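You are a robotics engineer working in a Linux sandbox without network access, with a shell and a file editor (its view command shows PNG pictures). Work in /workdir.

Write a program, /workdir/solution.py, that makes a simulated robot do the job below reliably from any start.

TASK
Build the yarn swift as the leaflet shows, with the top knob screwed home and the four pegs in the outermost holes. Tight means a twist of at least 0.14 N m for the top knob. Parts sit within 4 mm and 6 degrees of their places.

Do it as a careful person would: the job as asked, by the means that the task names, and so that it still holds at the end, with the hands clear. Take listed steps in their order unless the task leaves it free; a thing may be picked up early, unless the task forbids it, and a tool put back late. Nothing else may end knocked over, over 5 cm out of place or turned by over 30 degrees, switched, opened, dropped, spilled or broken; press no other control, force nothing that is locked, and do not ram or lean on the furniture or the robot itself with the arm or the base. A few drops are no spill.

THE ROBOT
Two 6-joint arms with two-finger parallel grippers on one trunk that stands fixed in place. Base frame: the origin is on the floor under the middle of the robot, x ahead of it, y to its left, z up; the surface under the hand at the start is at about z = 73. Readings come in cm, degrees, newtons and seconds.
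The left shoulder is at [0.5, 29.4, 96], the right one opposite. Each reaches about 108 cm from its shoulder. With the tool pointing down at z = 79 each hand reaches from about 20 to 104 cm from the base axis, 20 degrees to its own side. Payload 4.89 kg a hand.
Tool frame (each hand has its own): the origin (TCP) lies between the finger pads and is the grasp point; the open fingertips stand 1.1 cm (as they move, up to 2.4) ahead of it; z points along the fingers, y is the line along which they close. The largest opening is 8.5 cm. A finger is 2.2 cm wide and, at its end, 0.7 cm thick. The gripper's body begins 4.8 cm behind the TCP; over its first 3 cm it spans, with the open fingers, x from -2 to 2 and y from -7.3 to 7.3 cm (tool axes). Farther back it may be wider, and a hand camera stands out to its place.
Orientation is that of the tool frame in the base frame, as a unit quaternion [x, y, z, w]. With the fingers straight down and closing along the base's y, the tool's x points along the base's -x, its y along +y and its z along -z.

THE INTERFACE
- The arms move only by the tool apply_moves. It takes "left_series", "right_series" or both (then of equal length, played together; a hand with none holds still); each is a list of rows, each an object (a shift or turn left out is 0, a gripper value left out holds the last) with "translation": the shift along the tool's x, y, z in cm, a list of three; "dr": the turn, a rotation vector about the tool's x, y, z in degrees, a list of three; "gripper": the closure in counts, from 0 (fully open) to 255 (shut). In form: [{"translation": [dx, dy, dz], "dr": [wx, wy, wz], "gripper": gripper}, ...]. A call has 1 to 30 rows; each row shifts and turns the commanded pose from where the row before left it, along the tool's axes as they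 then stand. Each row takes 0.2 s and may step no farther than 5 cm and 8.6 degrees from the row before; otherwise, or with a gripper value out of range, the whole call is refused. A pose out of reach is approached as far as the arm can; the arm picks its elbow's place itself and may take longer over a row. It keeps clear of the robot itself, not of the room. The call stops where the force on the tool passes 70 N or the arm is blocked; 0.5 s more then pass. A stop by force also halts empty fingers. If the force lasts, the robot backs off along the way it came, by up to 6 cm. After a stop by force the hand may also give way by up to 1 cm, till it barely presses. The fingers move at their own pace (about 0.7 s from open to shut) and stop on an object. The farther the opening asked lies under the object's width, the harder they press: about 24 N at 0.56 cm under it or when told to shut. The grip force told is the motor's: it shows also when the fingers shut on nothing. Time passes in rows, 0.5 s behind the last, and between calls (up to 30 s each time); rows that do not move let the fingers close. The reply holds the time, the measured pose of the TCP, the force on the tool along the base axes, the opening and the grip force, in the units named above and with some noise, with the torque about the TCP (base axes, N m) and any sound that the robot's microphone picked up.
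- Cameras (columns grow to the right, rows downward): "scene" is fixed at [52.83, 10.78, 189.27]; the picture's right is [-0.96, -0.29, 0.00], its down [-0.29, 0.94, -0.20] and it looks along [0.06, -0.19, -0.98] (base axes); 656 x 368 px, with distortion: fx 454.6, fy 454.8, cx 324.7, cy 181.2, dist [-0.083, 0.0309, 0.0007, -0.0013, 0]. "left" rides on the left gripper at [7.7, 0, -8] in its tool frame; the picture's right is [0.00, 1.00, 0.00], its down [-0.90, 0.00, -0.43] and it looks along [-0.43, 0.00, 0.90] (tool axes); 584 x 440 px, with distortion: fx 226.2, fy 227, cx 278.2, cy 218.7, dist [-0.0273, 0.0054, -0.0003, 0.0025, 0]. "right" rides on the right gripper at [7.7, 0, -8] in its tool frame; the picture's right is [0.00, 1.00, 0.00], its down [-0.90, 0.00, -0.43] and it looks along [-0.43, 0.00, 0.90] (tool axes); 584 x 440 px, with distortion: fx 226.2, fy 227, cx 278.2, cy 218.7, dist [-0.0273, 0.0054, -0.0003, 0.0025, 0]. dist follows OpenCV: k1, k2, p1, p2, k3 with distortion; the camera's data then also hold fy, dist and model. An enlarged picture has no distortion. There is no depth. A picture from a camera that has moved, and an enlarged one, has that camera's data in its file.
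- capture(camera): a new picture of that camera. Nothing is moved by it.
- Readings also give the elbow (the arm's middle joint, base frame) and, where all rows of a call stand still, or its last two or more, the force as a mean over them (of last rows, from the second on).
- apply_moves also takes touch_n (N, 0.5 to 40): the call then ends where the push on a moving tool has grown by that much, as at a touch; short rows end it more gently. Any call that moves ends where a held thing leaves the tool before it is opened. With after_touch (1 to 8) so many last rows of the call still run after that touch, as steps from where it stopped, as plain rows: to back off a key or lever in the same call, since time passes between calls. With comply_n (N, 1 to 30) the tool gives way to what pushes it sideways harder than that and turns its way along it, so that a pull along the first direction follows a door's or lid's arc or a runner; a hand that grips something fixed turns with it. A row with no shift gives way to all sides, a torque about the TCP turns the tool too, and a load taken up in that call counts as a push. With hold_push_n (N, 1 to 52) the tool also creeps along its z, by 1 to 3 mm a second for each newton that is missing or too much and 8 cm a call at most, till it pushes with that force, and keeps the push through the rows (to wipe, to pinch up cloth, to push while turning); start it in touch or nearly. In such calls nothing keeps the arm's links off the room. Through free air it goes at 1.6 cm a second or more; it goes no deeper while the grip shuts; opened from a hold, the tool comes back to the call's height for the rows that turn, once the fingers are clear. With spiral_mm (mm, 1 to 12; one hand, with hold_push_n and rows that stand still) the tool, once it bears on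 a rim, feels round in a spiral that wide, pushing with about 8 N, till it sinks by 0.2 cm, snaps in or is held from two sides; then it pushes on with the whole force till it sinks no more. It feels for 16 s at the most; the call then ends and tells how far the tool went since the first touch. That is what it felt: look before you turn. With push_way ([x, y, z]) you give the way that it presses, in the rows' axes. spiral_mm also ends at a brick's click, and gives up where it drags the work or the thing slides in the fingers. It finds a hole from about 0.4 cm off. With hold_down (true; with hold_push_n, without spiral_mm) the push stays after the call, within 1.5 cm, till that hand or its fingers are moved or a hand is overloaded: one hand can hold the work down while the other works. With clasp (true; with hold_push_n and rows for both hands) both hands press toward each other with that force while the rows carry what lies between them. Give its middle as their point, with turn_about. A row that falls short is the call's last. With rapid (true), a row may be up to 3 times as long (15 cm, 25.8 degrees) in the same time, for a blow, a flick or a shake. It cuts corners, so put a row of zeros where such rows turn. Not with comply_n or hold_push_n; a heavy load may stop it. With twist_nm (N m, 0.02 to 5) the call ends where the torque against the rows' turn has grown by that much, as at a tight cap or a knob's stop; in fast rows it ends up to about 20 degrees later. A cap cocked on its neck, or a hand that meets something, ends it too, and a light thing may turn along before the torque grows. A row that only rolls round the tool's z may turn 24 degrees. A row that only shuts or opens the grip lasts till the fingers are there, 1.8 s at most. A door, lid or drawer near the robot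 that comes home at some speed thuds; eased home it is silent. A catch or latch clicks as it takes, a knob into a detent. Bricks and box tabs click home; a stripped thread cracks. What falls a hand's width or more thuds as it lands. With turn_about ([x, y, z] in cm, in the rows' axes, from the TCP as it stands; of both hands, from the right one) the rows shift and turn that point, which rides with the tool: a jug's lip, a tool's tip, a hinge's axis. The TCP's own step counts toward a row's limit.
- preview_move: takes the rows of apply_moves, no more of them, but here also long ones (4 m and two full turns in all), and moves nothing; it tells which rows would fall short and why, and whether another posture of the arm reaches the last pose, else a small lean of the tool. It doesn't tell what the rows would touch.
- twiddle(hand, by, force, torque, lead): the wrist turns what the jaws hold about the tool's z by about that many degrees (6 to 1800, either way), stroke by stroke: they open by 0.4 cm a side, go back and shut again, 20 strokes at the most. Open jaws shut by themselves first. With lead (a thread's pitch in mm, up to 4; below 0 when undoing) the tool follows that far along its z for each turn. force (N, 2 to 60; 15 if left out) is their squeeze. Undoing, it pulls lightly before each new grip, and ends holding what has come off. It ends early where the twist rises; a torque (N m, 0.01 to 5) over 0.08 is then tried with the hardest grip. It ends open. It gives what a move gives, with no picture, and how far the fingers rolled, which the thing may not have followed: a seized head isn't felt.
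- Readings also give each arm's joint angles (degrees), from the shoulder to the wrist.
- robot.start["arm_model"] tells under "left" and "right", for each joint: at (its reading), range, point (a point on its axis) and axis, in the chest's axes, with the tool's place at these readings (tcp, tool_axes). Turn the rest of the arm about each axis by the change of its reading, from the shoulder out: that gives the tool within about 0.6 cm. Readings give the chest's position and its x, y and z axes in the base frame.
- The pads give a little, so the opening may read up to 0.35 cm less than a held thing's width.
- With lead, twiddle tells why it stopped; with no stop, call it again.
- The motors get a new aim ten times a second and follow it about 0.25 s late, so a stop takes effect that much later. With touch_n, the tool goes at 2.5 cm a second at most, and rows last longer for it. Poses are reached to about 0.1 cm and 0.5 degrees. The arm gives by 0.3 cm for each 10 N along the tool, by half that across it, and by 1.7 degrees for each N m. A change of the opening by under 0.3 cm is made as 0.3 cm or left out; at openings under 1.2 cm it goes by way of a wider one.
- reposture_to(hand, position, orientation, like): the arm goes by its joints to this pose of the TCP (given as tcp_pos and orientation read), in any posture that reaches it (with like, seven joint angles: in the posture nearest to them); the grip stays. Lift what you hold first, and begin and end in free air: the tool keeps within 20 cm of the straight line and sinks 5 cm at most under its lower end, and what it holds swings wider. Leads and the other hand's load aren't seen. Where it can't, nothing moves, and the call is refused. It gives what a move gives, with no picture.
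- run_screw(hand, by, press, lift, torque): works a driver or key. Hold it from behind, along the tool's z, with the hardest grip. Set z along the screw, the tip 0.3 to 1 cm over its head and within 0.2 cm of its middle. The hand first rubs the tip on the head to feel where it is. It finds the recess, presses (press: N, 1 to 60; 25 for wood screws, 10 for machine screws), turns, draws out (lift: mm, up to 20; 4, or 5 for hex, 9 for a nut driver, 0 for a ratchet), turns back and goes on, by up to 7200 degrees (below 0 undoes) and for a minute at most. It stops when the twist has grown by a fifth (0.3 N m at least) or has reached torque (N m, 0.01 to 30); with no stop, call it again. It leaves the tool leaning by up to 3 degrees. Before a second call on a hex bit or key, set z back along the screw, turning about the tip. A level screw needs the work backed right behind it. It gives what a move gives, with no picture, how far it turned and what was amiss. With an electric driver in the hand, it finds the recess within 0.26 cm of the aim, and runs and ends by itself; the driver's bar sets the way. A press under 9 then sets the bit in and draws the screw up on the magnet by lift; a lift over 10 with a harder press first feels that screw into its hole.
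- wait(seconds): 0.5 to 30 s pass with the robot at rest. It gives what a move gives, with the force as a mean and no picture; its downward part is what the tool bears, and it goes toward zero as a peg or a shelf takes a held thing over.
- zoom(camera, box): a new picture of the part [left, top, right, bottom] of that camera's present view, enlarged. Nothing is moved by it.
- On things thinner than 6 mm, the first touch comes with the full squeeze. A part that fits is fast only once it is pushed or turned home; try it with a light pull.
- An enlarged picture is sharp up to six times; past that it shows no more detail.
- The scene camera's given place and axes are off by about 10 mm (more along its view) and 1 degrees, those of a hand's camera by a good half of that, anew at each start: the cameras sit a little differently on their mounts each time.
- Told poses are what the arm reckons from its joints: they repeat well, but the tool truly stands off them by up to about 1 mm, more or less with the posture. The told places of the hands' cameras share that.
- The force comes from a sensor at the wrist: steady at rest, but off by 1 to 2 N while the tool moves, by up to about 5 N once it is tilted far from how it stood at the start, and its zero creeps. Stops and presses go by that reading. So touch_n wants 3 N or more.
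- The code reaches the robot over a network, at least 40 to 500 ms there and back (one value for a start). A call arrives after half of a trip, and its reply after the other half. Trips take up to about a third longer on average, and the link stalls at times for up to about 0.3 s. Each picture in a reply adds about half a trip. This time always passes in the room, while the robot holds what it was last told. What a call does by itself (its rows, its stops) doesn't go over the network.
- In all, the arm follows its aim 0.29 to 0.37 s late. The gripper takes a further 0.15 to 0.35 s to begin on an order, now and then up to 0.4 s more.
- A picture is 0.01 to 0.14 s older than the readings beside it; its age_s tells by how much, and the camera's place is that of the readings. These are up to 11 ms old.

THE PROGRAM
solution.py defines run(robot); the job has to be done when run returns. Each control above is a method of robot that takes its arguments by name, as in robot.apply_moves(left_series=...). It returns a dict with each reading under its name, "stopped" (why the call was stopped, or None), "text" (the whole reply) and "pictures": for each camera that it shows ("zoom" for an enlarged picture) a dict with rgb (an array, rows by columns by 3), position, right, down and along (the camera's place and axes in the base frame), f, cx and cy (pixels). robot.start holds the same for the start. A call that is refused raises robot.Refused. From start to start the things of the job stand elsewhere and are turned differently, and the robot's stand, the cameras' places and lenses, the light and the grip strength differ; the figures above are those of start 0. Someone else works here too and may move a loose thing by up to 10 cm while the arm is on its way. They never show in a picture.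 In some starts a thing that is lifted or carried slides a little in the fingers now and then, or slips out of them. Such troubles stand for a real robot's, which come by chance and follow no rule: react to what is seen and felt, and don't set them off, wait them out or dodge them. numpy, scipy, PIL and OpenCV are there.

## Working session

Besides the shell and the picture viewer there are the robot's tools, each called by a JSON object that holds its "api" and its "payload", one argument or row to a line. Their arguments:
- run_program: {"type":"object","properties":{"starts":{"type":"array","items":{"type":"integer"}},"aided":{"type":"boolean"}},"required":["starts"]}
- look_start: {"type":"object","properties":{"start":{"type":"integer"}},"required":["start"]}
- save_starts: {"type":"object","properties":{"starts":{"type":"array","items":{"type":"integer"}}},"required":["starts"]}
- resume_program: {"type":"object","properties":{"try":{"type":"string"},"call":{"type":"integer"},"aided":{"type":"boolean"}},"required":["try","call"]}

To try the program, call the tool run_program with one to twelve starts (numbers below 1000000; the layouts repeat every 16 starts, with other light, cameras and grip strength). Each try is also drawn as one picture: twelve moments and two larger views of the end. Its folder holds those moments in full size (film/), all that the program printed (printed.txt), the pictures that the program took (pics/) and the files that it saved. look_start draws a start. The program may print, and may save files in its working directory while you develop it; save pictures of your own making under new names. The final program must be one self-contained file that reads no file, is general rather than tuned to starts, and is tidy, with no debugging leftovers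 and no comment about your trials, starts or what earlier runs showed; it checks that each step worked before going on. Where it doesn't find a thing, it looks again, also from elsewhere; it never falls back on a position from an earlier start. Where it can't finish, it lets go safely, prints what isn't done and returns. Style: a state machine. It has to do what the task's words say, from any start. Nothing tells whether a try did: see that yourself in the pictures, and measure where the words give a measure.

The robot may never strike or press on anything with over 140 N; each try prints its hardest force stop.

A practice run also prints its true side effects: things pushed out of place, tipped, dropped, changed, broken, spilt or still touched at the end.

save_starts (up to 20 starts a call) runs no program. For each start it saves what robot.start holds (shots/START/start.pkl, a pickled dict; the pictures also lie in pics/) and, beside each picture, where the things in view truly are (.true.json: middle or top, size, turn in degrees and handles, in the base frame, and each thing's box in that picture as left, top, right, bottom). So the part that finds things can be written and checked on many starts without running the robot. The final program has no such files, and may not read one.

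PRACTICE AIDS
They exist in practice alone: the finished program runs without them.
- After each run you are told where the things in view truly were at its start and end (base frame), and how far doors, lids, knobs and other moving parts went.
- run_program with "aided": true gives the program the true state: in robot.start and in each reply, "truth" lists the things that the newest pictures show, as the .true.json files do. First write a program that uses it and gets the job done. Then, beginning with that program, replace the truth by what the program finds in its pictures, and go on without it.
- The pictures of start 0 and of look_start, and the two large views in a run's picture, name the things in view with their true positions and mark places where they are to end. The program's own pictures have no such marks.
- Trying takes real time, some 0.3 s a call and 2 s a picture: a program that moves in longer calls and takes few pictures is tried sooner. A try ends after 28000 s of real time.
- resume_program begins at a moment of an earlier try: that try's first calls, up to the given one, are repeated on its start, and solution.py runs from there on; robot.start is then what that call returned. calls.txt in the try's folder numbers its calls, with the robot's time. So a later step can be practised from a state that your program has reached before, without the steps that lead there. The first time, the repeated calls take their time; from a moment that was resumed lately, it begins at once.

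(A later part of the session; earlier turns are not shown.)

```bash
cd /workdir && wc -l src/*.py && ls runs | tail -15 && cat src/g_build.py
```

```text
   115 src/a_head.py
   309 src/b_shapes.py
   334 src/c_vision.py
   193 src/d_hand.py
   500 src/e_plan.py
   350 src/f_look.py
   449 src/g_build.py
  2250 total
032_start141
032_start142
032_start143
033_start144
033_start145
033_start147
033_start148
033_start149
033_start151
033_start152
033_start153
033_start154
033_start156
033_start157
033_start159
# ---------------------------------------------------------------- the job

class State(Enum):
    SURVEY = "survey"
    CHOOSE = "choose"
    SEARCH = "search"
    SITE = "site"
    PICK = "pick"
    SET_ASIDE = "set_aside"
    TURN_OVER = "turn_over"
    SWING = "swing"
    PLACE = "place"
    CHECK = "check"
    TIGHTEN = "tighten"
    PRESS = "press"
    RECOVER = "recover"
    FINISH = "finish"
    DONE = "done"


class Builder:
    """The state machine; each state is the method of its name and returns the next state."""

    PATIENCE = 10
    KNOB_TORQUE, THREAD_PITCH_MM = 0.2, 1.0
    HARDEST_PUSH = 40.0
    NUDGES = (0.0, 0.3, -0.25, 0.15, 0.55, -0.5)

    def __init__(self, robot):
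        self.bench = Bench(robot)
        self.foot = self.bench.foot
        self.part, self.hand = self.foot, None
        self.setbacks = Counter()
        self.stumbles = 0
        self.push, self.angle, self.chosen_site = 18.0, 0.0, None

    def run(self):
        state = State.SURVEY
        while state is not State.DONE:
            try:
                state = getattr(self, state.value)()
            except Setback as setback:
                print(f"Setback in {state.value}: {setback}.")
                self.setbacks[self.part] += 1
                self.stumbles += 1
                state = State.RECOVER
            if state is not State.DONE and self.setbacks[self.part] >= self.PATIENCE:
                state = State.FINISH

    def survey(self):
        bench = self.bench
        bench.take_overview()
        for hand in bench.hands:
            hand.rise(max(hand.rest[2, 3] - hand.pose[2, 3], 0))
            hand.move(hand.rest, 4.0)
        bench.take_overview()
        bench.map_room()
        for hand in bench.hands:
            if not hand.calibrated:
                bench.calibrate(hand)
        bench.search()
        return State.CHOOSE

    def choose(self):
        """Goes on with the first step of the leaflet that isn't done."""
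        for part in self.bench.parts:
            self.part = part
            if part.pose is None:
                return State.SEARCH
            if not part.placed:
                return State.SITE if part is self.foot else State.PLACE if part is self.held() else State.PICK
            if part.shape is KNOB and not part.fast:
                return State.TIGHTEN
            if part.shape is PEG and not part.fast and all(peg.placed for peg in self.pair()):
                return self.once_square(12, State.PRESS)
        return self.once_square(3, State.FINISH)

    def once_square(self, tolerance, state):
        """A state, unless the arms have first to be turned back to where the leaflet shows them."""
        self.angle = -self.bench.drift()
        return State.SWING if abs(self.angle) > tolerance else state

    def held(self):
        return self.hand and self.hand.part

    def pair(self):
        return [part for part in self.bench.parts if part.shape is PEG and part.base is self.part.base]

    def search(self):
        """Looks for a missing part; one that was lost over its place is first sought there."""
        bench, part = self.bench, self.part
        if part.base and part.last_pose is not None and norm((part.last_pose - part.goal())[:2, 3]) < 4:
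            with suppress(Setback):
                bench.inspect(bench.nearest_hand(part.last_pose[:3, 3]), part)
        bench.search()
        if part.pose is None:
            raise Setback(f"the {part.name} was not found")
        if part is self.foot and self.chosen_site is not None:
            part.placed = gap(part.pose, self.chosen_site) < 3
        elif self.foot.placed and part.seated():
            self.hand = bench.nearest_hand(part.middle)
            return State.CHECK
        return State.CHOOSE

    def site(self):
        """Leaves the foot where it is if the swift has room there, else shifts it."""
        bench, foot = self.bench, self.foot
        hand = self.hand if self.held() else bench.nearest_hand(foot.middle)
        bench.map_bare_table(hand)
        views = bench.look_at(hand, FOOT, foot.pose)
        bench.refit(foot, views)
        site = bench.best_site()
        if gap(site, foot.pose) > 1 or abs(wrap(heading(site) - heading(foot.pose))) > 2:
            if self.held():
                return State.SET_ASIDE
            grasp = bench.grasp(foot, site[None], [hand])
            if grasp.hand:
                self.hand = hand
                bench.take(grasp, views)
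                start, end = hand.pose, site @ inv(hand.hold)
                hand.rise(0.3)
                hand.play(hand.rows(hand.path(hand.pose, shift(z=0.3) @ end, 0.5)), touch_n=10)
                hand.feel(frame((*hand.pose[:2, 3], start[2, 3] - 0.1), hand.pose[:3, :3]), 0.2)
                foot.pose = levelled(foot.pose)
                hand.let_go()
                bench.refit(foot, bench.look_at(hand, FOOT, foot.pose))
        foot.placed, self.chosen_site = True, foot.pose
        print("The foot stands ready.")
        return State.CHOOSE

    def plan_pick(self, part):
        """A grasp that brings a part to its place or else to the table, and the state to follow.

        If the arms of the swift are in the way, that is the state that turns them.
        """
        bench = self.bench
        aims = ((bench.carrying_grasp, State.PLACE), (bench.shifting_grasp, State.SET_ASIDE))
        for (planner, state), self.angle in product(aims, bench.swings()):
            with bench.supposing(self.angle):
                grasp = planner(part)
            if grasp.hand:
                return grasp, State.SWING if self.angle else state
        return Grasp(part), None

    def pick(self):
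        bench, part = self.bench, self.part
        if part.shape is PEG:
            bench.allot_pegs()
        hand = self.plan_pick(part)[0].hand or bench.nearest_hand(part.middle)
        views = bench.look_at(hand, part.shape, part.pose)
        bench.refit(part, views)
        grasp, state = self.plan_pick(part)
        if state is None:
            raise Setback(f"no hand can take the {part.name}")
        if state is State.SWING:
            return state
        self.hand = hand = grasp.hand
        bench.take(grasp, views)
        if part.shape is PEG and lean(part.pose) < 10 and part.pose[2, 3] < TABLE + 2:
            bench.fixtures.append((COLLAR, levelled(part.pose)))
        hand.rise(4.0, 0.7)
        bench.refit_hold(hand, bench.views_of_work(hand))
        self.stumbles = 0
        return state

    def set_aside(self):
        """Puts the held part down, to take it afresh from there."""
        bench, hand = self.bench, self.hand
        self.setbacks[hand.part] += 1
        self.stumbles = 0
        tool = bench.setting_down(hand)
        bench.go(hand, shift(z=3) @ tool)
        hand.feel(shift(z=-1) @ tool, 0.3)
        hand.let_go()
        return State.CHOOSE

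    def turn_over(self):
        """Passes a bar that had rolled over to the other hand, a quarter turn nearer upright."""
        bench, giver, part = self.bench, self.hand, self.part
        taker = bench.other(giver)
        tool, form, hold = bench.meeting(giver)
        bench.park(taker)
        bench.go(giver, tool)
        bench.refit_hold(giver, bench.views_of_work(giver))
        tool = part.pose @ part.shape.roll @ inv(hold @ form.roll)
        taker.grip(form.width + 2)
        bench.go(taker, above(tool, 5))
        taker.settle(above(tool, 3.5))
        if taker.feel(tool) or not taker.close_on(form):
            taker.move(above(tool, 5))
            raise Setback(f"the {taker.side} hand missed the {part.name}")
        giver.let_go()
        part.shape, taker.part, taker.hold, self.hand = form, part, hold, taker
        taker.track_part()
        bench.park(giver)
        bench.refit_hold(taker, bench.views_of_work(taker))
        return State.CHOOSE

    def swing(self):
        """Turns the arms on the axle by the angle that is wanted, or by a part of it."""
        bench, angle = self.bench, np.clip(self.angle, -45, 45)
        self.setbacks[self.part] += 1
        grasp = min((bench.grasp(arm, bench.about_axle([angle]) @ arm.pose, offsets=(9.0, 12.0))
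                     for arm in bench.parts if arm.placed and arm.shape in ARMS),
                    key=lambda each: each.cost)
        if not grasp.hand:
            raise Setback("no hand can turn the arms")
        hand, arm = grasp.hand, grasp.part
        views = bench.look_at(hand, arm.shape, arm.pose)
        bench.refit(arm, views)
        bench.take(grasp, views)
        with bench.supposing(0):
            hand.follow(bench.about_axle(np.linspace(0, angle, int(abs(angle) / 2) + 2)) @ hand.pose)
        bench.put(arm, hand.pose @ hand.hold)
        hand.let_go()
        views = bench.look_at(hand, arm.shape, arm.pose)
        bench.refit(self.foot, views)
        bench.refit(arm, views)
        return State.CHOOSE

    def nudge(self):
        """A change of aim for a new attempt along the line of sight, which one camera judges worst."""
        hand = self.hand
        if not self.bench.other(hand).parked:
            return frame()
        sight = unit(hand.part.pose[:3, 3] - (hand.pose @ CAMERA)[:3, 3])
        return frame(self.NUDGES[self.stumbles % len(self.NUDGES)] * sight * [1, 1, 0])

    def align(self, height, tolerance):
        """Brings the held part to hang so many cm over where it enters its base."""
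        bench, hand = self.bench, self.hand
        part = hand.part
        for _ in range(4):
            views = bench.views_of_work(hand)
            bench.refit_hold(hand, views)
            bench.refit(part.base, views)
            goal = spun_like(part.shape, part.goal(), part.pose)
            goal = self.nudge() @ shift(z=part.entry + height) @ goal
            error = inv(goal) @ part.pose
            askew = max(lean(error), abs(heading(error)))
            if norm(error[:2, 3]) < tolerance and abs(error[2, 3]) < 0.4 and askew < 12 * tolerance:
                break
            if error[2, 3] < -height:
                hand.rise(-error[2, 3])
            hand.move(goal @ inv(hand.hold), 1.0)

    def lower(self):
        """Slides the held part down the axle and tells whether it is far enough to let go."""
        hand = self.hand
        part = hand.part
        seat = part.level_goal()[2, 3]
        seated = shift(z=seat - part.pose[2, 3]) @ hand.pose
        allowed = {KNOB: 0.85, WASHER: 0.6}.get(part.shape, 0.3)
        for force in (5.0, 9.0, 14.0):
            hand.feel(shift(z=-0.05 * force) @ seated, 0.3, force)
            if part.pose[2, 3] - seat < allowed:
                return True
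        return part.pose[2, 3] - seat < 0.7

    def stick(self):
        """Starts the held peg in its hole and tells whether it sticks there.

        The arm rocks down under the push; it follows the peg back up only if that is in.
        """
        bench, hand = self.bench, self.hand
        peg = hand.part
        rim = shift(z=peg.level_goal()[2, 3] + TENON - peg.pose[2, 3]) @ hand.pose
        hand.feel(shift(z=-1.8) @ rim, 0.25, 3.5)
        for lift, leeway in ((0.25, 0.0), (0.9, 0.35)):
            hand.move(shift(z=lift) @ rim, 0.4)
            views = bench.views_of_work(hand)
            bench.refit(peg.base, views)
            bench.refit_hold(hand, views)
            tip = peg.offset()[:3, 3]
            if norm(tip[:2]) < 0.7 and tip[2] < TENON + leeway:
                break
        else:
            return False
        if leeway:
            hand.feel(shift(z=-1.8) @ rim, 0.25, 3.5)
        hand.move(shift(z=np.clip(tip[2] - TENON, -0.7, 0)) @ rim, 0.4)
        return True

    def place(self):
        """Sets the held part on its base. The other hand watches a peg that is awkward to see."""
        bench, hand, part = self.bench, self.hand, self.part
        if part.shape.quarters:
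            return State.TURN_OVER
        tool, _ = bench.placing(hand, part, hand.hold, part.goal() @ spins(part.shape))
        if tool is None or (part.shape is KNOB and slant(tool) > 4):
            return State.SET_ASIDE
        bench.make_way(hand)
        bench.go(hand, shift(z=part.entry + 3) @ tool)
        if part.shape is PEG and (slant(tool) > 32 or self.setbacks[part]):
            with suppress(Setback):
                next(bench.tour(bench.other(hand), part.pose[:3, 3] - 1.5 * UP, 26, [50]))
        self.align(3, 0.25)
        self.align(0.7, 0.07)
        if not (self.stick() if part.shape is PEG else self.lower()):
            hand.rise(part.goal()[2, 3] + part.entry + 3 - part.pose[2, 3], 0.7)
            raise Setback(f"the {part.name} did not go home")
        if part.shape is KNOB:
            self.twiddle(hand, 540)
            hand.rise(4.0, 1.0)
        else:
            hand.let_go()
        return State.CHECK

    def check(self):
        part = self.part
        self.bench.inspect(self.hand, part)
        if not part.seated():
            raise Setback(f"the {part.name} is not in its place")
        part.placed = True
        print(f"The {part.name} is on.")
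        return State.CHOOSE

    def twiddle(self, hand, angle):
        """Screws the knob on and tells whether it has reached its torque. The hand ends open."""
        hand.part = None
        reply = self.bench.link.call("twiddle", hand=hand.side, by=angle, force=15,
                                     torque=self.KNOB_TORQUE, lead=self.THREAD_PITCH_MM)
        return "rose to the torque" in (reply["stopped"] or "")

    def plan_tighten(self):
        """A grasp for the knob and, if the other hand has room, one that steadies a foot."""
        bench, knob, plans = self.bench, self.part, []
        for hand in bench.hands:
            grasp = bench.grasp(knob, hands=[hand], square=True)
            for bar in bench.parts[:2] if grasp.hand else ():
                plans.append((grasp, bench.grasp(bar, hands=[bench.other(hand)], offsets=(9.5, 11.0),
                                                 other_tool=grasp.tool, also=[(SWEEP, knob.pose)])))
        if not plans:
            raise Setback("no hand reaches the knob")
        return min(plans, key=lambda plan: plan[0].cost + min(plan[1].cost, 100))

    def tighten(self):
        """Screws the knob home while the other hand keeps the feet from turning along."""
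        bench, knob = self.bench, self.part
        grasp, steady = self.plan_tighten()
        hand, helper = grasp.hand, steady.hand
        knob_views = bench.look_at(hand, KNOB, knob.pose)
        if helper:
            bench.take(steady, bench.look_at(helper, steady.part.shape, steady.part.pose))
        bench.take(grasp, knob_views)
        tight = any(self.twiddle(hand, 720) for _ in range(5))
        hand.rise(4.0, 1.0)
        if helper:
            bench.park(hand)
            helper.let_go()
        bench.inspect(hand, knob)
        if knob.offset()[2, 3] > 0.25 or not tight:
            raise Setback("the knob is not home")
        knob.fast = True
        print("The knob is tight.")
        return State.CHOOSE

    def plan_press(self):
        """Grasps for the two pegs of an arm, one for each hand."""
        bench, plans = self.bench, []
        for hand, (peg, mate) in product(bench.hands, permutations(self.pair())):
            first = bench.grasp(peg, hands=[hand])
            if first.hand:
                plans.append((first, bench.grasp(mate, hands=[bench.other(hand)], other_tool=first.tool)))
        plans = [plan for plan in plans if plan[1].hand]
        if not plans:
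            raise Setback("the hands can't reach both pegs")
        return min(plans, key=lambda plan: plan[0].cost + plan[1].cost)

    def move_both(self, changes):
        """Moves both hands at once and returns the mean upward force on them."""
        hands = self.bench.hands
        series = {f"{hand.side}_series": hand.rows([change @ hand.pose]) + [{}] * 3
                  for hand, change in zip(hands, changes)}
        if self.bench.link.call("apply_moves", **series)["stopped"]:
            raise Setback("the hands were stopped at the pegs")
        return np.mean([hand.reading("contact_force")[2] for hand in hands])

    def push_home(self):
        """Pushes the two held pegs down, harder while they are short of their seats, and eases off."""
        hands, waist = self.bench.hands, PEG.waist * UP
        ways = np.array([apply(hand.part.level_goal(), waist) - apply(hand.pose @ hand.hold, waist)
                         for hand in hands])
        seats = [hand.pose[2, 3] + way[2] for hand, way in zip(hands, ways)]
        rest = self.move_both([frame()] * 2)
        for step in range(24):
            force = self.move_both(frame(ways / 5) if step < 5 else [shift(z=-0.2)] * 2) - rest
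            short = max(hand.pose[2, 3] - seat for hand, seat in zip(hands, seats))
            if force > (self.push if short < 0.3 else self.HARDEST_PUSH):
                break
        for _ in range(20):
            if force > 3:
                force = self.move_both([shift(z=0.2)] * 2) - rest

    def press(self):
        """Pushes an arm's two pegs home at once, so that each holds the arm against the other."""
        bench, plan = self.bench, self.plan_press()
        for grasp in plan:
            views = bench.look(grasp.hand, grasp.part.middle, (18, 8), 28)
            bench.refit(grasp.part.base, views)
            bench.refit(grasp.part, views)
            bench.take(grasp, views)
        self.push_home()
        for grasp in plan:
            grasp.hand.release()
        for grasp in plan:
            grasp.hand.rise(5.0, 1.0)
        for grasp in plan[::-1]:
            bench.inspect(grasp.hand, grasp.part)
        if any(peg.offset()[2, 3] > 0.3 or lean(peg.offset()) > 4.5 for peg in self.pair()):
            self.push = min(self.push + 10, self.HARDEST_PUSH)
            raise Setback("a peg is not home")
        for peg in self.pair():
            peg.fast = True
        print(f"Both pegs of the {self.part.base.name} are home.")
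        return State.CHOOSE

    def recover(self):
        """Lets go of what stands on its own, lifts the hands clear, and goes on."""
        for hand in self.bench.hands:
            if hand.part and (hand.part.placed or hand.part is self.foot):
                hand.let_go()
        if not all(hand.calibrated for hand in self.bench.hands):
            return State.SURVEY
        if self.held() and self.held().shape is not PEG and self.stumbles > 2:
            return State.SET_ASIDE
        return State.CHOOSE

    def finish(self):
        """Leaves both hands empty and clear, and tells what is done."""
        for hand in self.bench.hands:
            with suppress(Setback):
                if hand.part and not hand.part.placed:
                    self.hand = hand
                    self.set_aside()
            with suppress(Setback):
                if hand.part and not hand.part.placed:
                    hand.feel(shift(z=TABLE - lowest(hand.part.shape, hand.part.pose)) @ hand.pose)
                if hand.part:
                    hand.let_go()
                self.bench.park(hand)
        undone = [part.name for part in self.bench.parts
                  if not part.placed or (part.shape in (KNOB, PEG) and not part.fast)]
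        print("Not done: " + ", ".join(undone) + "." if undone else "The yarn swift is built.")
        return State.DONE


def run(robot):
    Builder(robot).run()
```

```bash
cd /workdir && cat src/e_plan.py
```

```text
# ---------------------------------------------------------------- the parts and the room

AIR = TABLE + 14.5
HANDS_APART = 14.0
CELLS = lattice(np.arange(0, 170), np.arange(-110, 160), [TABLE]).reshape(170, 270, 3)


@dataclass(eq=False)
class Part:
    """A part of the kit. It first meets its base entry cm above its seat there."""
    name: str
    shape: Shape
    base: "Part" = None
    seat: np.ndarray = None
    entry: float = 0.0
    pose: np.ndarray = None
    last_pose: np.ndarray = None
    placed: bool = False
    fast: bool = False

    @property
    def middle(self):
        return apply(self.pose, self.shape.height / 2 * UP)

    def lose(self):
        if self.pose is not None:
            self.last_pose = self.pose
        self.shape, self.pose, self.placed = self.shape.upright, None, False

    def goal(self):
        """Its upright pose below the point where it enters the base as that stands now."""
        return levelled(self.base.pose @ self.seat @ shift(z=self.entry)) @ shift(z=-self.entry)

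    def level_goal(self):
        """Its pose when the base, which may rock on the axle, lies level."""
        return levelled(self.base.pose) @ self.seat

    def offset(self):
        """Its pose relative to its seat."""
        return inv(spun_like(self.shape, self.base.pose @ self.seat, self.pose)) @ self.pose

    def seated(self):
        """Whether it sits in its place or, if it is the knob or a peg, has been started there."""
        if self.base is None or self.shape.quarters:
            return False
        raised, askew = {KNOB: (0.8, 8), PEG: (TENON, 15)}.get(self.shape, (0.25, 8))
        offset = self.offset()
        return (norm(offset[:2, 3]) < 0.3 and abs(offset[2, 3]) < raised
                and lean(offset) < askew and abs(heading(offset)) < 6)


def kit():
    """The parts in the order of the leaflet; the pegs of one arm follow each other."""
    foot = Part("foot", FOOT)

    def on_axle(name, shape, height, yaw=0):
        return Part(name, shape, foot, level(height * UP, yaw), AXLE_TOP - height)

    lower = on_axle("lower arm", LOWER_ARM, 4.6, 45)
    upper = Part("upper arm", UPPER_ARM, lower, turn("z", 90), lower.entry)
    pegs = [Part(f"peg in the {arm.name}", PEG, arm, shift(x, 0, arm.shape.height - TENON), TENON)
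            for arm in (lower, upper) for x in (PEG_CIRCLE, -PEG_CIRCLE)]
    return [foot, on_axle("cross foot", CROSS, 0, 90), on_axle("spacer", SPACER, 2.0),
            on_axle("washer", WASHER, 4.2), lower, upper, on_axle("knob", KNOB, 6.4), *pegs]


def grounded(foot):
    """A pose of the foot, stood on the table on its pads."""
    return level((*foot[:2, 3], TABLE + 0.2), heading(foot))


def spins(shape):
    """The turns about its axis that leave a shape as it was."""
    return turn("z", np.arange(0, 360, 180 if isinstance(shape, Bar) else 15))


def spokes(poses, radii, yaw):
    """For each pose, points at the radii along four spokes that begin at yaw."""
    return apply(poses, np.vstack(apply(turn("z", yaw + np.arange(0, 360, 90)), np.outer(radii, (1, 0, 0)))))


def spun_like(shape, pose, other):
    """A pose, spun as far as its shape allows to match another."""
    angle = heading(inv(pose) @ other @ turn("z", 90)) - 90
    return pose @ turn("z", 180 * round(angle / 180) if isinstance(shape, Bar) else angle)


def squared(shape, hold):
    """A hold as the flat pads leave it: the part in their middle, with its y along theirs."""
    y = np.array([0.0, np.sign(hold[1, 1]) if isinstance(shape, Bar) else -1.0, 0.0])
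    z = unit(hold[:3, 2] * [1, 0, 1])
    waist = apply(hold, shape.waist * UP) * [1, 0, 1]
    return frame(waist, np.column_stack([np.cross(y, z), y, z])) @ shift(z=-shape.waist)


def slant(tools):
    return 180 - lean(tools)


def grasps(shape, pose, offsets):
    """Tool poses that take a part, each with its pitch to the part and a cost for a poor hold.

    A bar is taken at one of the offsets from its middle, best with that under the camera.
    """
    if isinstance(shape, Bar):
        x, z, yaw, pitch = lattice(np.outer(offsets, (-1, 1)).ravel(), [shape.waist],
                                   (0, 180), np.arange(-40, 41, 10)).T
        costs = 0.5 * ((x < 0) != (yaw == 0)) + 0.5 * (np.abs(x) - min(offsets))
    else:
        pose = spun_like(shape, pose, level((0, 0, 0), bearing(pose[:3, 2]) if lean(pose) > 5 else 0))
        x, z, yaw, pitch = lattice([0], shape.waists, np.arange(0, 360, 15), np.arange(-140, 141, 10)).T
        costs = 3.0 * (shape is PEG) * (pitch > 10)
        costs += np.where(z == shape.waist, 0, np.where(np.abs(pitch) < 40, np.inf, 0.7))
    tip = fingertip(shape.width)
    contacts = pose @ tool_pose(np.column_stack([x, 0 * x, z]), yaw, pitch)
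    tools = contacts @ shift(z=shape.depth - tip)
    floor = lowest(shape, pose) + 0.2
    if shape is WASHER:
        floor -= 0.75 if floor > TABLE + 1.5 else 0.3
    tools[:, 2, 3] += np.maximum(floor - lowest(gripper(shape.width)[0], tools), 0)
    x, y, z = (inv(tools) @ contacts)[:, :3, 3].T
    fine = (np.abs(x) < 0.9) & (np.abs(y) < 0.3) & (z < tip - 0.25) & (slant(tools) < 56) & (costs < np.inf)
    return tools[fine], pitch[fine], (costs + (pitch / 50) ** 2)[fine]


def cheapest(bounds, cost):
    """The index and value of the least cost(index), which is never under bounds[index]."""
    best, least = None, np.inf
    for index in np.argsort(bounds):
        if bounds[index] >= least:
            break
        value = cost(index)
        if value < least:
            best, least = index, value
    return best, least


@dataclass
class Grasp:
    """A way to take a part, planned for the pose that it had then; without a hand, there is none."""
    part: Part
    hand: Hand = None
    tool: np.ndarray = None
    opening: float = 0.0
    cost: float = np.inf
    pose: np.ndarray = None

    def aim(self):
        """The tool's pose for the part as it lies now."""
        shape = self.part.shape
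        tool = spun_like(shape, self.part.pose, self.pose) @ inv(self.pose) @ self.tool
        return tool if isinstance(shape, Bar) else frame(tool[:3, 3], self.tool[:3, :3])


class Room:
    """What stands where, and the ways that the hands can take between it."""

    def __init__(self, robot):
        self.link = Link(robot)
        self.hands = [Hand(self.link, side) for side in ("left", "right")]
        self.parts = kit()
        self.foot, self.arm = self.parts[0], self.parts[4]
        self.fixtures = []
        self.table = self.area = self.bare = None

    def other(self, hand):
        return self.hands[hand is self.hands[0]]

    def nearest_hand(self, point):
        return min(self.hands, key=lambda hand: hand.span(point))

    def things(self, *without):
        return self.fixtures + [(part.shape, part.pose) for part in self.parts
                                if part.pose is not None and part not in without
                                and not (part.placed and self.foot.pose is None)]

    def missing(self, shape=None):
        return [part for part in self.parts if part.pose is None and shape in (None, part.shape)]

    def loose(self):
        return [part for part in self.parts[1:] if part.pose is not None and not part.placed]

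    def riders(self, part):
        """The placed parts that go along with the foot or, turning on the axle, with an arm."""
        if part is self.foot:
            return [each for each in self.parts[1:] if each.placed]
        if part.placed and part.shape in ARMS:
            return [each for each in self.parts
                    if each.placed and each is not part and each.shape in (*ARMS, PEG)]
        return []

    def put(self, part, pose):
        """Notes where a part is, and with it its riders."""
        before = part.last_pose if part.pose is None else part.pose
        if self.riders(part):
            pose = spun_like(part.shape, pose, before)
            change = levelled(pose) @ inv(levelled(before))
            change[2, 3] = 0
            for rider in self.riders(part):
                rider.pose = change @ rider.pose
        part.pose = pose

    def clearance(self, points, *without):
        """How far points are from the known things; below zero inside one."""
        return np.min([shape.distance(apply(inv(pose), points))
                       for shape, pose in self.things(*without)], 0)

    def vacant(self, shape, poses, *without):
        """In which poses a thing would not be in the place of a known one."""
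        return (self.clearance(apply(poses, shape.probes), *without) > 0).mean(-1) > 0.7

    def drift(self):
        """How far the arms are turned on the axle from where the leaflet shows them."""
        return wrap(heading(self.arm.pose) - heading(self.arm.level_goal()), 180)

    def about_axle(self, angle):
        centre = frame(self.foot.pose[:3, 3])
        return centre @ turn("z", angle) @ inv(centre)

    def swings(self):
        """Some angles by which the arms can be turned without meeting anything; the first is none."""
        yield 0
        things = self.things(self.foot, *self.riders(self.foot))
        for angle in (-self.drift(), 45, -45, 25, -25) if self.arm.placed else ():
            sweep = self.about_axle(np.linspace(0, angle, 12))
            if abs(angle) > 10 and all(separation(part.shape, sweep @ part.pose, things).min() > 0.5
                                       for part in (self.arm, *self.riders(self.arm))):
                yield angle

    @contextmanager
    def supposing(self, swing):
        """Reckons for the while with the arms so turned, and afterwards with all as it was."""
        poses = [part.pose for part in self.parts]
        if swing:
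            self.put(self.arm, self.about_axle(swing) @ self.arm.pose)
        yield
        for part, pose in zip(self.parts, poses):
            part.pose = pose

    def slack(self, hand, tools, opening, things, other_tool):
        """For each pose, the room to spare around the gripper and the arm."""
        fingers, body = gripper(opening)
        balls = hand.posture(tools).balls
        others = self.other(hand).posture(other_tool[None]).balls[0]
        between = norm(balls[:, :, None] - others, axis=-1) - BALL_RADII[:, None] - BALL_RADII
        links = [(shape.distance(apply(inv(pose), balls[:, 4:])) - shape.berth).min(1) - 7
                 for shape, pose in things]
        return np.min([separation(fingers, tools, things) - 0.1, separation(body, tools, things) - 0.2,
                       lowest(body, tools) - TABLE - 1.7, balls[:, 4:, 2].min(1) - TABLE - 10,
                       between.min((1, 2)) - 1.5, *links], 0)

    def strain(self, hand, tools):
        """How awkward each pose is for the arm; endless where it can't be taken."""
        posture = hand.posture(tools)
        cost = ((slant(tools) / 30) ** 2 + (np.maximum(48 - posture.bend, 0) / 15) ** 2
                + (np.maximum(np.abs(posture.roll) - 130, 0) / 30) ** 2)
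        return np.where(posture.possible(6) & (slant(tools) < 72), cost, np.inf)

    def crowding(self, hand, tool, opening, things, other_tool=None, margin=3):
        """A cost for too little room at a pose and on the way down to it."""
        tools = above(tool, (0, 1.5, 3.5, 6, 9))
        other_tool = self.other(hand).rest if other_tool is None else other_tool
        slack = self.slack(hand, tools, opening, things, other_tool).min()
        fine = slack > 0.05 * (margin - 3) and hand.posture(tools).possible(margin).all()
        return 2 * max(1.5 - slack, 0) ** 2 if fine else np.inf

    def placing(self, hand, part, hold, goals):
        """The best tool pose that sets a part so held at one of the goals, and its cost.

        Before the part is in the hand, a margin allows for its sitting a little otherwise.
        """
        tools, things = goals @ inv(hold), self.things(part)
        opening, margin = part.shape.width + FINGER_PLAY, 0 if hand.part else 9
        strains = self.strain(hand, tools)
        if hand.part:
            strains += np.abs(wrap(heading(tools) - heading(hand.pose))) / 600
        else:
            strains[slant(tools) > 62] = np.inf
        index, cost = cheapest(strains, lambda k: strains[k] + self.crowding(
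            hand, shift(z=0.7) @ tools[k], opening, things, margin=margin))
        return None if index is None else tools[index], cost

    def grasp(self, part, goals=None, hands=None, square=False, offsets=(4.4, 6.5, 9.0), other_tool=None, also=()):
        """The best way to take a part and, if there are goals, to bring it to one of them.

        With square, the tool has to point along the part's axis.
        """
        shape, things, best = part.shape, self.things(part) + list(also), Grasp(part)
        tools, pitches, costs = grasps(shape, part.pose, offsets)
        if len(tools) == 0:
            return best
        holds = np.array([squared(shape, hold) for hold in inv(tools) @ part.pose])
        for hand, (play, surcharge) in product(hands or self.hands, ((1.6, 0.0), (0.9, 0.6), (0.5, 3.0))):
            opening = round(shape.width + play, 1)
            own = costs + surcharge + self.strain(hand, tools) + np.where(square & (pitches != 0), np.inf, 0)
            own += np.abs(hand.posture(tools).roll) / 600
            bounds = own.copy()
            if goals is not None:
                ends = (goals @ inv(holds)[:, None]).reshape(-1, 4, 4)
                bounds += self.strain(hand, ends).reshape(len(tools), -1).min(1)

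            def cost(k):
                if separation(gripper(opening)[1], tools[k:k + 1], [(shape, part.pose)])[0] < 0.3:
                    return np.inf
                total = own[k] + self.crowding(hand, tools[k], opening, things, other_tool)
                if goals is not None and total < np.inf:
                    total += self.placing(hand, part, holds[k], goals)[1]
                return total

            index, total = cheapest(np.where(bounds < best.cost, bounds, np.inf), cost)
            if total < best.cost:
                best = Grasp(part, hand, tools[index], opening, total, part.pose)
        return best

    def carrying_grasp(self, part):
        """The best way to take a part and bring it to its place, or a rolled bar to the other hand."""
        if part.shape.quarters:
            return self.grasp(part, offsets=(HANDS_APART / 2, 9.0))
        return self.grasp(part, part.goal() @ spins(part.shape), square=part.shape is KNOB)

    def shifting_grasp(self, part):
        """The best way to take a part and put it down elsewhere, upright if that can be done."""
        found = (self.grasp(part, places) for places in self.resting_places(part))
        return next((grasp for grasp in found if grasp.hand), Grasp(part))

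    def meeting(self, giver):
        """How a rolled bar is passed to the other hand, which takes it a quarter turn nearer upright.

        Returns the giver's tool pose, the bar's form after the turn, and the taker's hold on that.
        """
        part, taker, things = giver.part, self.other(giver), self.things(giver.part)
        spots = CELLS[::8, ::8][self.inside(self.table, CELLS[::8, ::8]) > 8] + 21 * UP
        places, yaws = lattice(np.arange(len(spots)), np.arange(0, 360, 30)).T
        x = inv(giver.hold)[0, 3]
        x -= HANDS_APART * np.sign(x)
        plans = {}
        for way in {1: [-1], 2: [-1, 1], 3: [1]}[part.shape.quarters]:
            form = rolled(part.shape.upright, (part.shape.quarters + way) % 4)
            hold = inv(tool_pose((x, 0, form.waist), 180 * (x > 0))
                       @ shift(z=form.depth - fingertip(form.width)))
            bars = level(spots[places.astype(int)], yaws) @ turn("x", 45 * way)
            gives, takes = bars @ inv(giver.hold), bars @ part.shape.roll @ inv(hold @ form.roll)
            own = self.strain(giver, gives) + self.strain(taker, takes)
            own += norm(bars[:, :3, 3] - part.middle, axis=1) / 30
            own[separation(part.shape, bars, things) < 4] = np.inf
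            index, cost = cheapest(own, lambda k: (
                own[k] + self.crowding(giver, gives[k], giver.opening, things, takes[k], 9)
                + self.crowding(taker, takes[k], form.width + 2, things, gives[k], 9)))
            if index is not None:
                plans[cost] = gives[index], form, hold
        if not plans:
            raise Setback(f"there is no room to turn the {part.name} over")
        return plans[min(plans)]

    def allot_pegs(self):
        """Shares the loose pegs out among the free holes so that one hand reaches both with ease."""
        pegs = [part for part in self.loose() if part.shape is PEG]

        def stretch(peg, pose):
            ends = np.array([peg.level_goal()[:3, 3], pose[:3, 3]])
            return max(min(hand.span(ends).max() for hand in self.hands) - 75, 0) ** 2

        poses = min(permutations([peg.pose for peg in pegs]), key=lambda order: sum(map(stretch, pegs, order)))
        for peg, pose in zip(pegs, poses):
            peg.pose = pose

    def route(self, hand, target, detours=(0, 15, 30)):
        """The lowest clear way to a pose: up, across and down; None if there is none.

        Where the straight way across is barred, it is bent toward the arm's base by a detour.
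        """
        start, part, things = hand.pose, hand.part, self.things(hand.part)
        step, other_tool = 2.5 if part else 4.0, self.other(hand).pose
        floor = TABLE + 4.5 if part and not self.missing(PEG) else AIR - 0.3
        best, most = None, -0.2
        if self.slack(hand, target[None], hand.opening, things, other_tool)[0] < most:
            return None
        for detour, height in product(detours, np.arange(min(start[2, 3], target[2, 3]), 122, 2.5)):
            up, over = (shift(z=max(height - pose[2, 3], 0)) @ pose for pose in (start, target))
            across = np.array([up, *hand.path(up, over, step, detour)])
            path = np.vstack([hand.path(start, up, step), across[1:], hand.path(over, target, step)])
            solids = [(shape, across) for shape in gripper(hand.opening)]
            solids += [(part.shape, across @ hand.hold)] if part else []
            possible = hand.posture(path).possible(0)
            if (min(lowest(*solid).min() for solid in solids) > floor
                    and possible[np.argmax(possible):].all()
                    and (not part or separation(*solids[-1], things).min() > 2.0)):
                slack = self.slack(hand, across, hand.opening, things, other_tool).min()
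                if slack > most:
                    best, most = path, slack
                if most > 1.5:
                    break
        return best

    def go(self, hand, target):
        path = self.route(hand, target)
        if path is None:
            raise Setback(f"the {hand.side} hand has no clear way")
        hand.follow(path)
        if gap(hand.pose, target) > 1.5:
            raise Setback(f"the {hand.side} hand fell short")

    def park(self, hand):
        if not hand.parked:
            self.go(hand, hand.rest)

    def make_way(self, hand):
        """Parks the other hand unless it is holding something."""
        if not self.other(hand).part:
            self.park(self.other(hand))

    def inside(self, area, points):
        """How far points lie inside an area of the table, which is given as a mask over CELLS."""
        depth = cv2.distanceTransform(area.astype(np.uint8), cv2.DIST_L2, 5)
        depth -= cv2.distanceTransform((~area).astype(np.uint8), cv2.DIST_L2, 5)
        index = np.clip(np.rint(points - CELLS[0, 0])[..., :2], 0, np.array(area.shape) - 1).astype(int)
        return depth[index[..., 0], index[..., 1]]

    def room_faults(self, feet):
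        """For each pose of the foot, by how many cm in all the finished swift would lack room."""
        def lacking(needed, values):
            return np.maximum(needed - values.min(1), 0)

        faults = 2 * lacking(3.5, self.inside(self.bare, spokes(feet, np.arange(2, 12, 3), 0)))
        faults += 0.3 * lacking(1.5, self.inside(self.table, spokes(feet, [PEG_CIRCLE], 45)))
        arms = spokes(feet, np.arange(8, 22, 3), 45)[..., :2]
        later = [(part.shape, part.pose) for part in self.loose() if part.shape in (UPPER_ARM, KNOB, PEG)]
        for shape, pose in later + self.fixtures[:1]:
            outline = KDTree(apply(pose, shape.hull)[:, :2])
            faults += lacking(5 if shape is UPPER_ARM else 8, outline.query(arms)[0])
        return faults

    def reach_faults(self, feet):
        """For each pose of the foot, by how many cm in all the hands would fall short of the work."""
        def beyond(limit, spans):
            return np.maximum(spans - limit, 0)

        holes = np.array([hand.span(spokes(feet, [PEG_CIRCLE], 45)) for hand in self.hands])
        holes = np.maximum(holes, 121 - holes)  # nearer than 27 is as bad as farther than 94
        axle = np.array([hand.span(feet[:, :3, 3]) for hand in self.hands])
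        pairs = np.maximum(holes[0], np.roll(holes[1], 2, axis=1))
        faults = beyond(94, np.minimum(pairs[:, :2], pairs[:, 2:])).sum(1)
        for part in self.loose():
            limit = 96 if isinstance(part.shape, Bar) or part.shape is PEG else 85
            fetch = np.array([[hand.span(part.middle)] for hand in self.hands])
            bring = holes.max(2) if part.shape is PEG else axle
            faults += (0.5 * beyond(limit, bring) + beyond(limit + 5, fetch)).min(0)
        return faults

    def best_site(self):
        """The foot's pose if the swift can be built there, else a better one close by."""
        now = levelled(self.foot.pose)
        moves = lattice(*[np.arange(-22, 23, 2)] * 2, np.arange(-25, 26, 5))
        feet = level(now[:3, 3] + moves * [1, 1, 0], heading(now) + moves[:, 2])
        effort = norm(moves * [1, 1, 0.3], axis=1)
        faults = self.room_faults(feet) + self.reach_faults(feet)
        return feet[np.argmin(faults + 1.0 * (effort > 0) + 0.1 * effort)]

    def resting_places(self, part):
        """Sets of poses in which a part can be put down: upright ones, then ones on its side."""
        shape, yaws = part.shape, turn("z", np.arange(0, 360, 30))
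        sets = [] if shape is PEG else [yaws]
        if shape in (SPACER, KNOB, PEG):
            sets.append(np.vstack(yaws[:, None] @ lying(shape) @ turn("z", (0, 180))))
        return list(filter(len, (self.free_places(part, ways) for ways in sets)))

    def free_places(self, part, ways):
        """Poses in these stances on the bare table, the nearest to both arms first."""
        spots = CELLS[::4, ::4][self.bare[::4, ::4]]
        spots = spots[self.inside(self.bare, spots) > 4]
        spans = np.max([hand.span(spots) for hand in self.hands], 0)
        places = np.empty((0, 4, 4))
        for spot in spots[np.argsort(spans + 0.3 * norm(spots - part.middle, axis=1))]:
            poses = frame(spot) @ ways
            poses = poses[self.inside(self.bare, apply(poses, part.shape.hull)).min(1) > 3]
            places = np.vstack([places, poses[separation(part.shape, poses, self.things(part)) > 4.9]])
            if len(places) > 5 * len(ways):
                break
        return places

    def setting_down(self, hand):
        """A tool pose that puts the held part down, if possible where it can be taken to its place."""
        part = hand.part

        def handy(pose):
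            with self.supposing(0):
                part.pose = pose
                return part.base is None or self.carrying_grasp(part).hand

        sets = self.resting_places(part)
        best = [pose for places in sets[:1] for pose in islice(filter(handy, places), 12)]
        collars = [pose @ spin for shape, pose in self.fixtures for spin in spins(PEG)
                   if shape is COLLAR and part.shape is PEG]
        for goals in filter(len, (best, *sets, collars)):
            tool, _ = self.placing(hand, part, squared(part.shape, hand.hold), np.array(goals))
            if tool is not None:
                return tool
        raise Setback(f"the {part.name} can't be put down as it is held")
```

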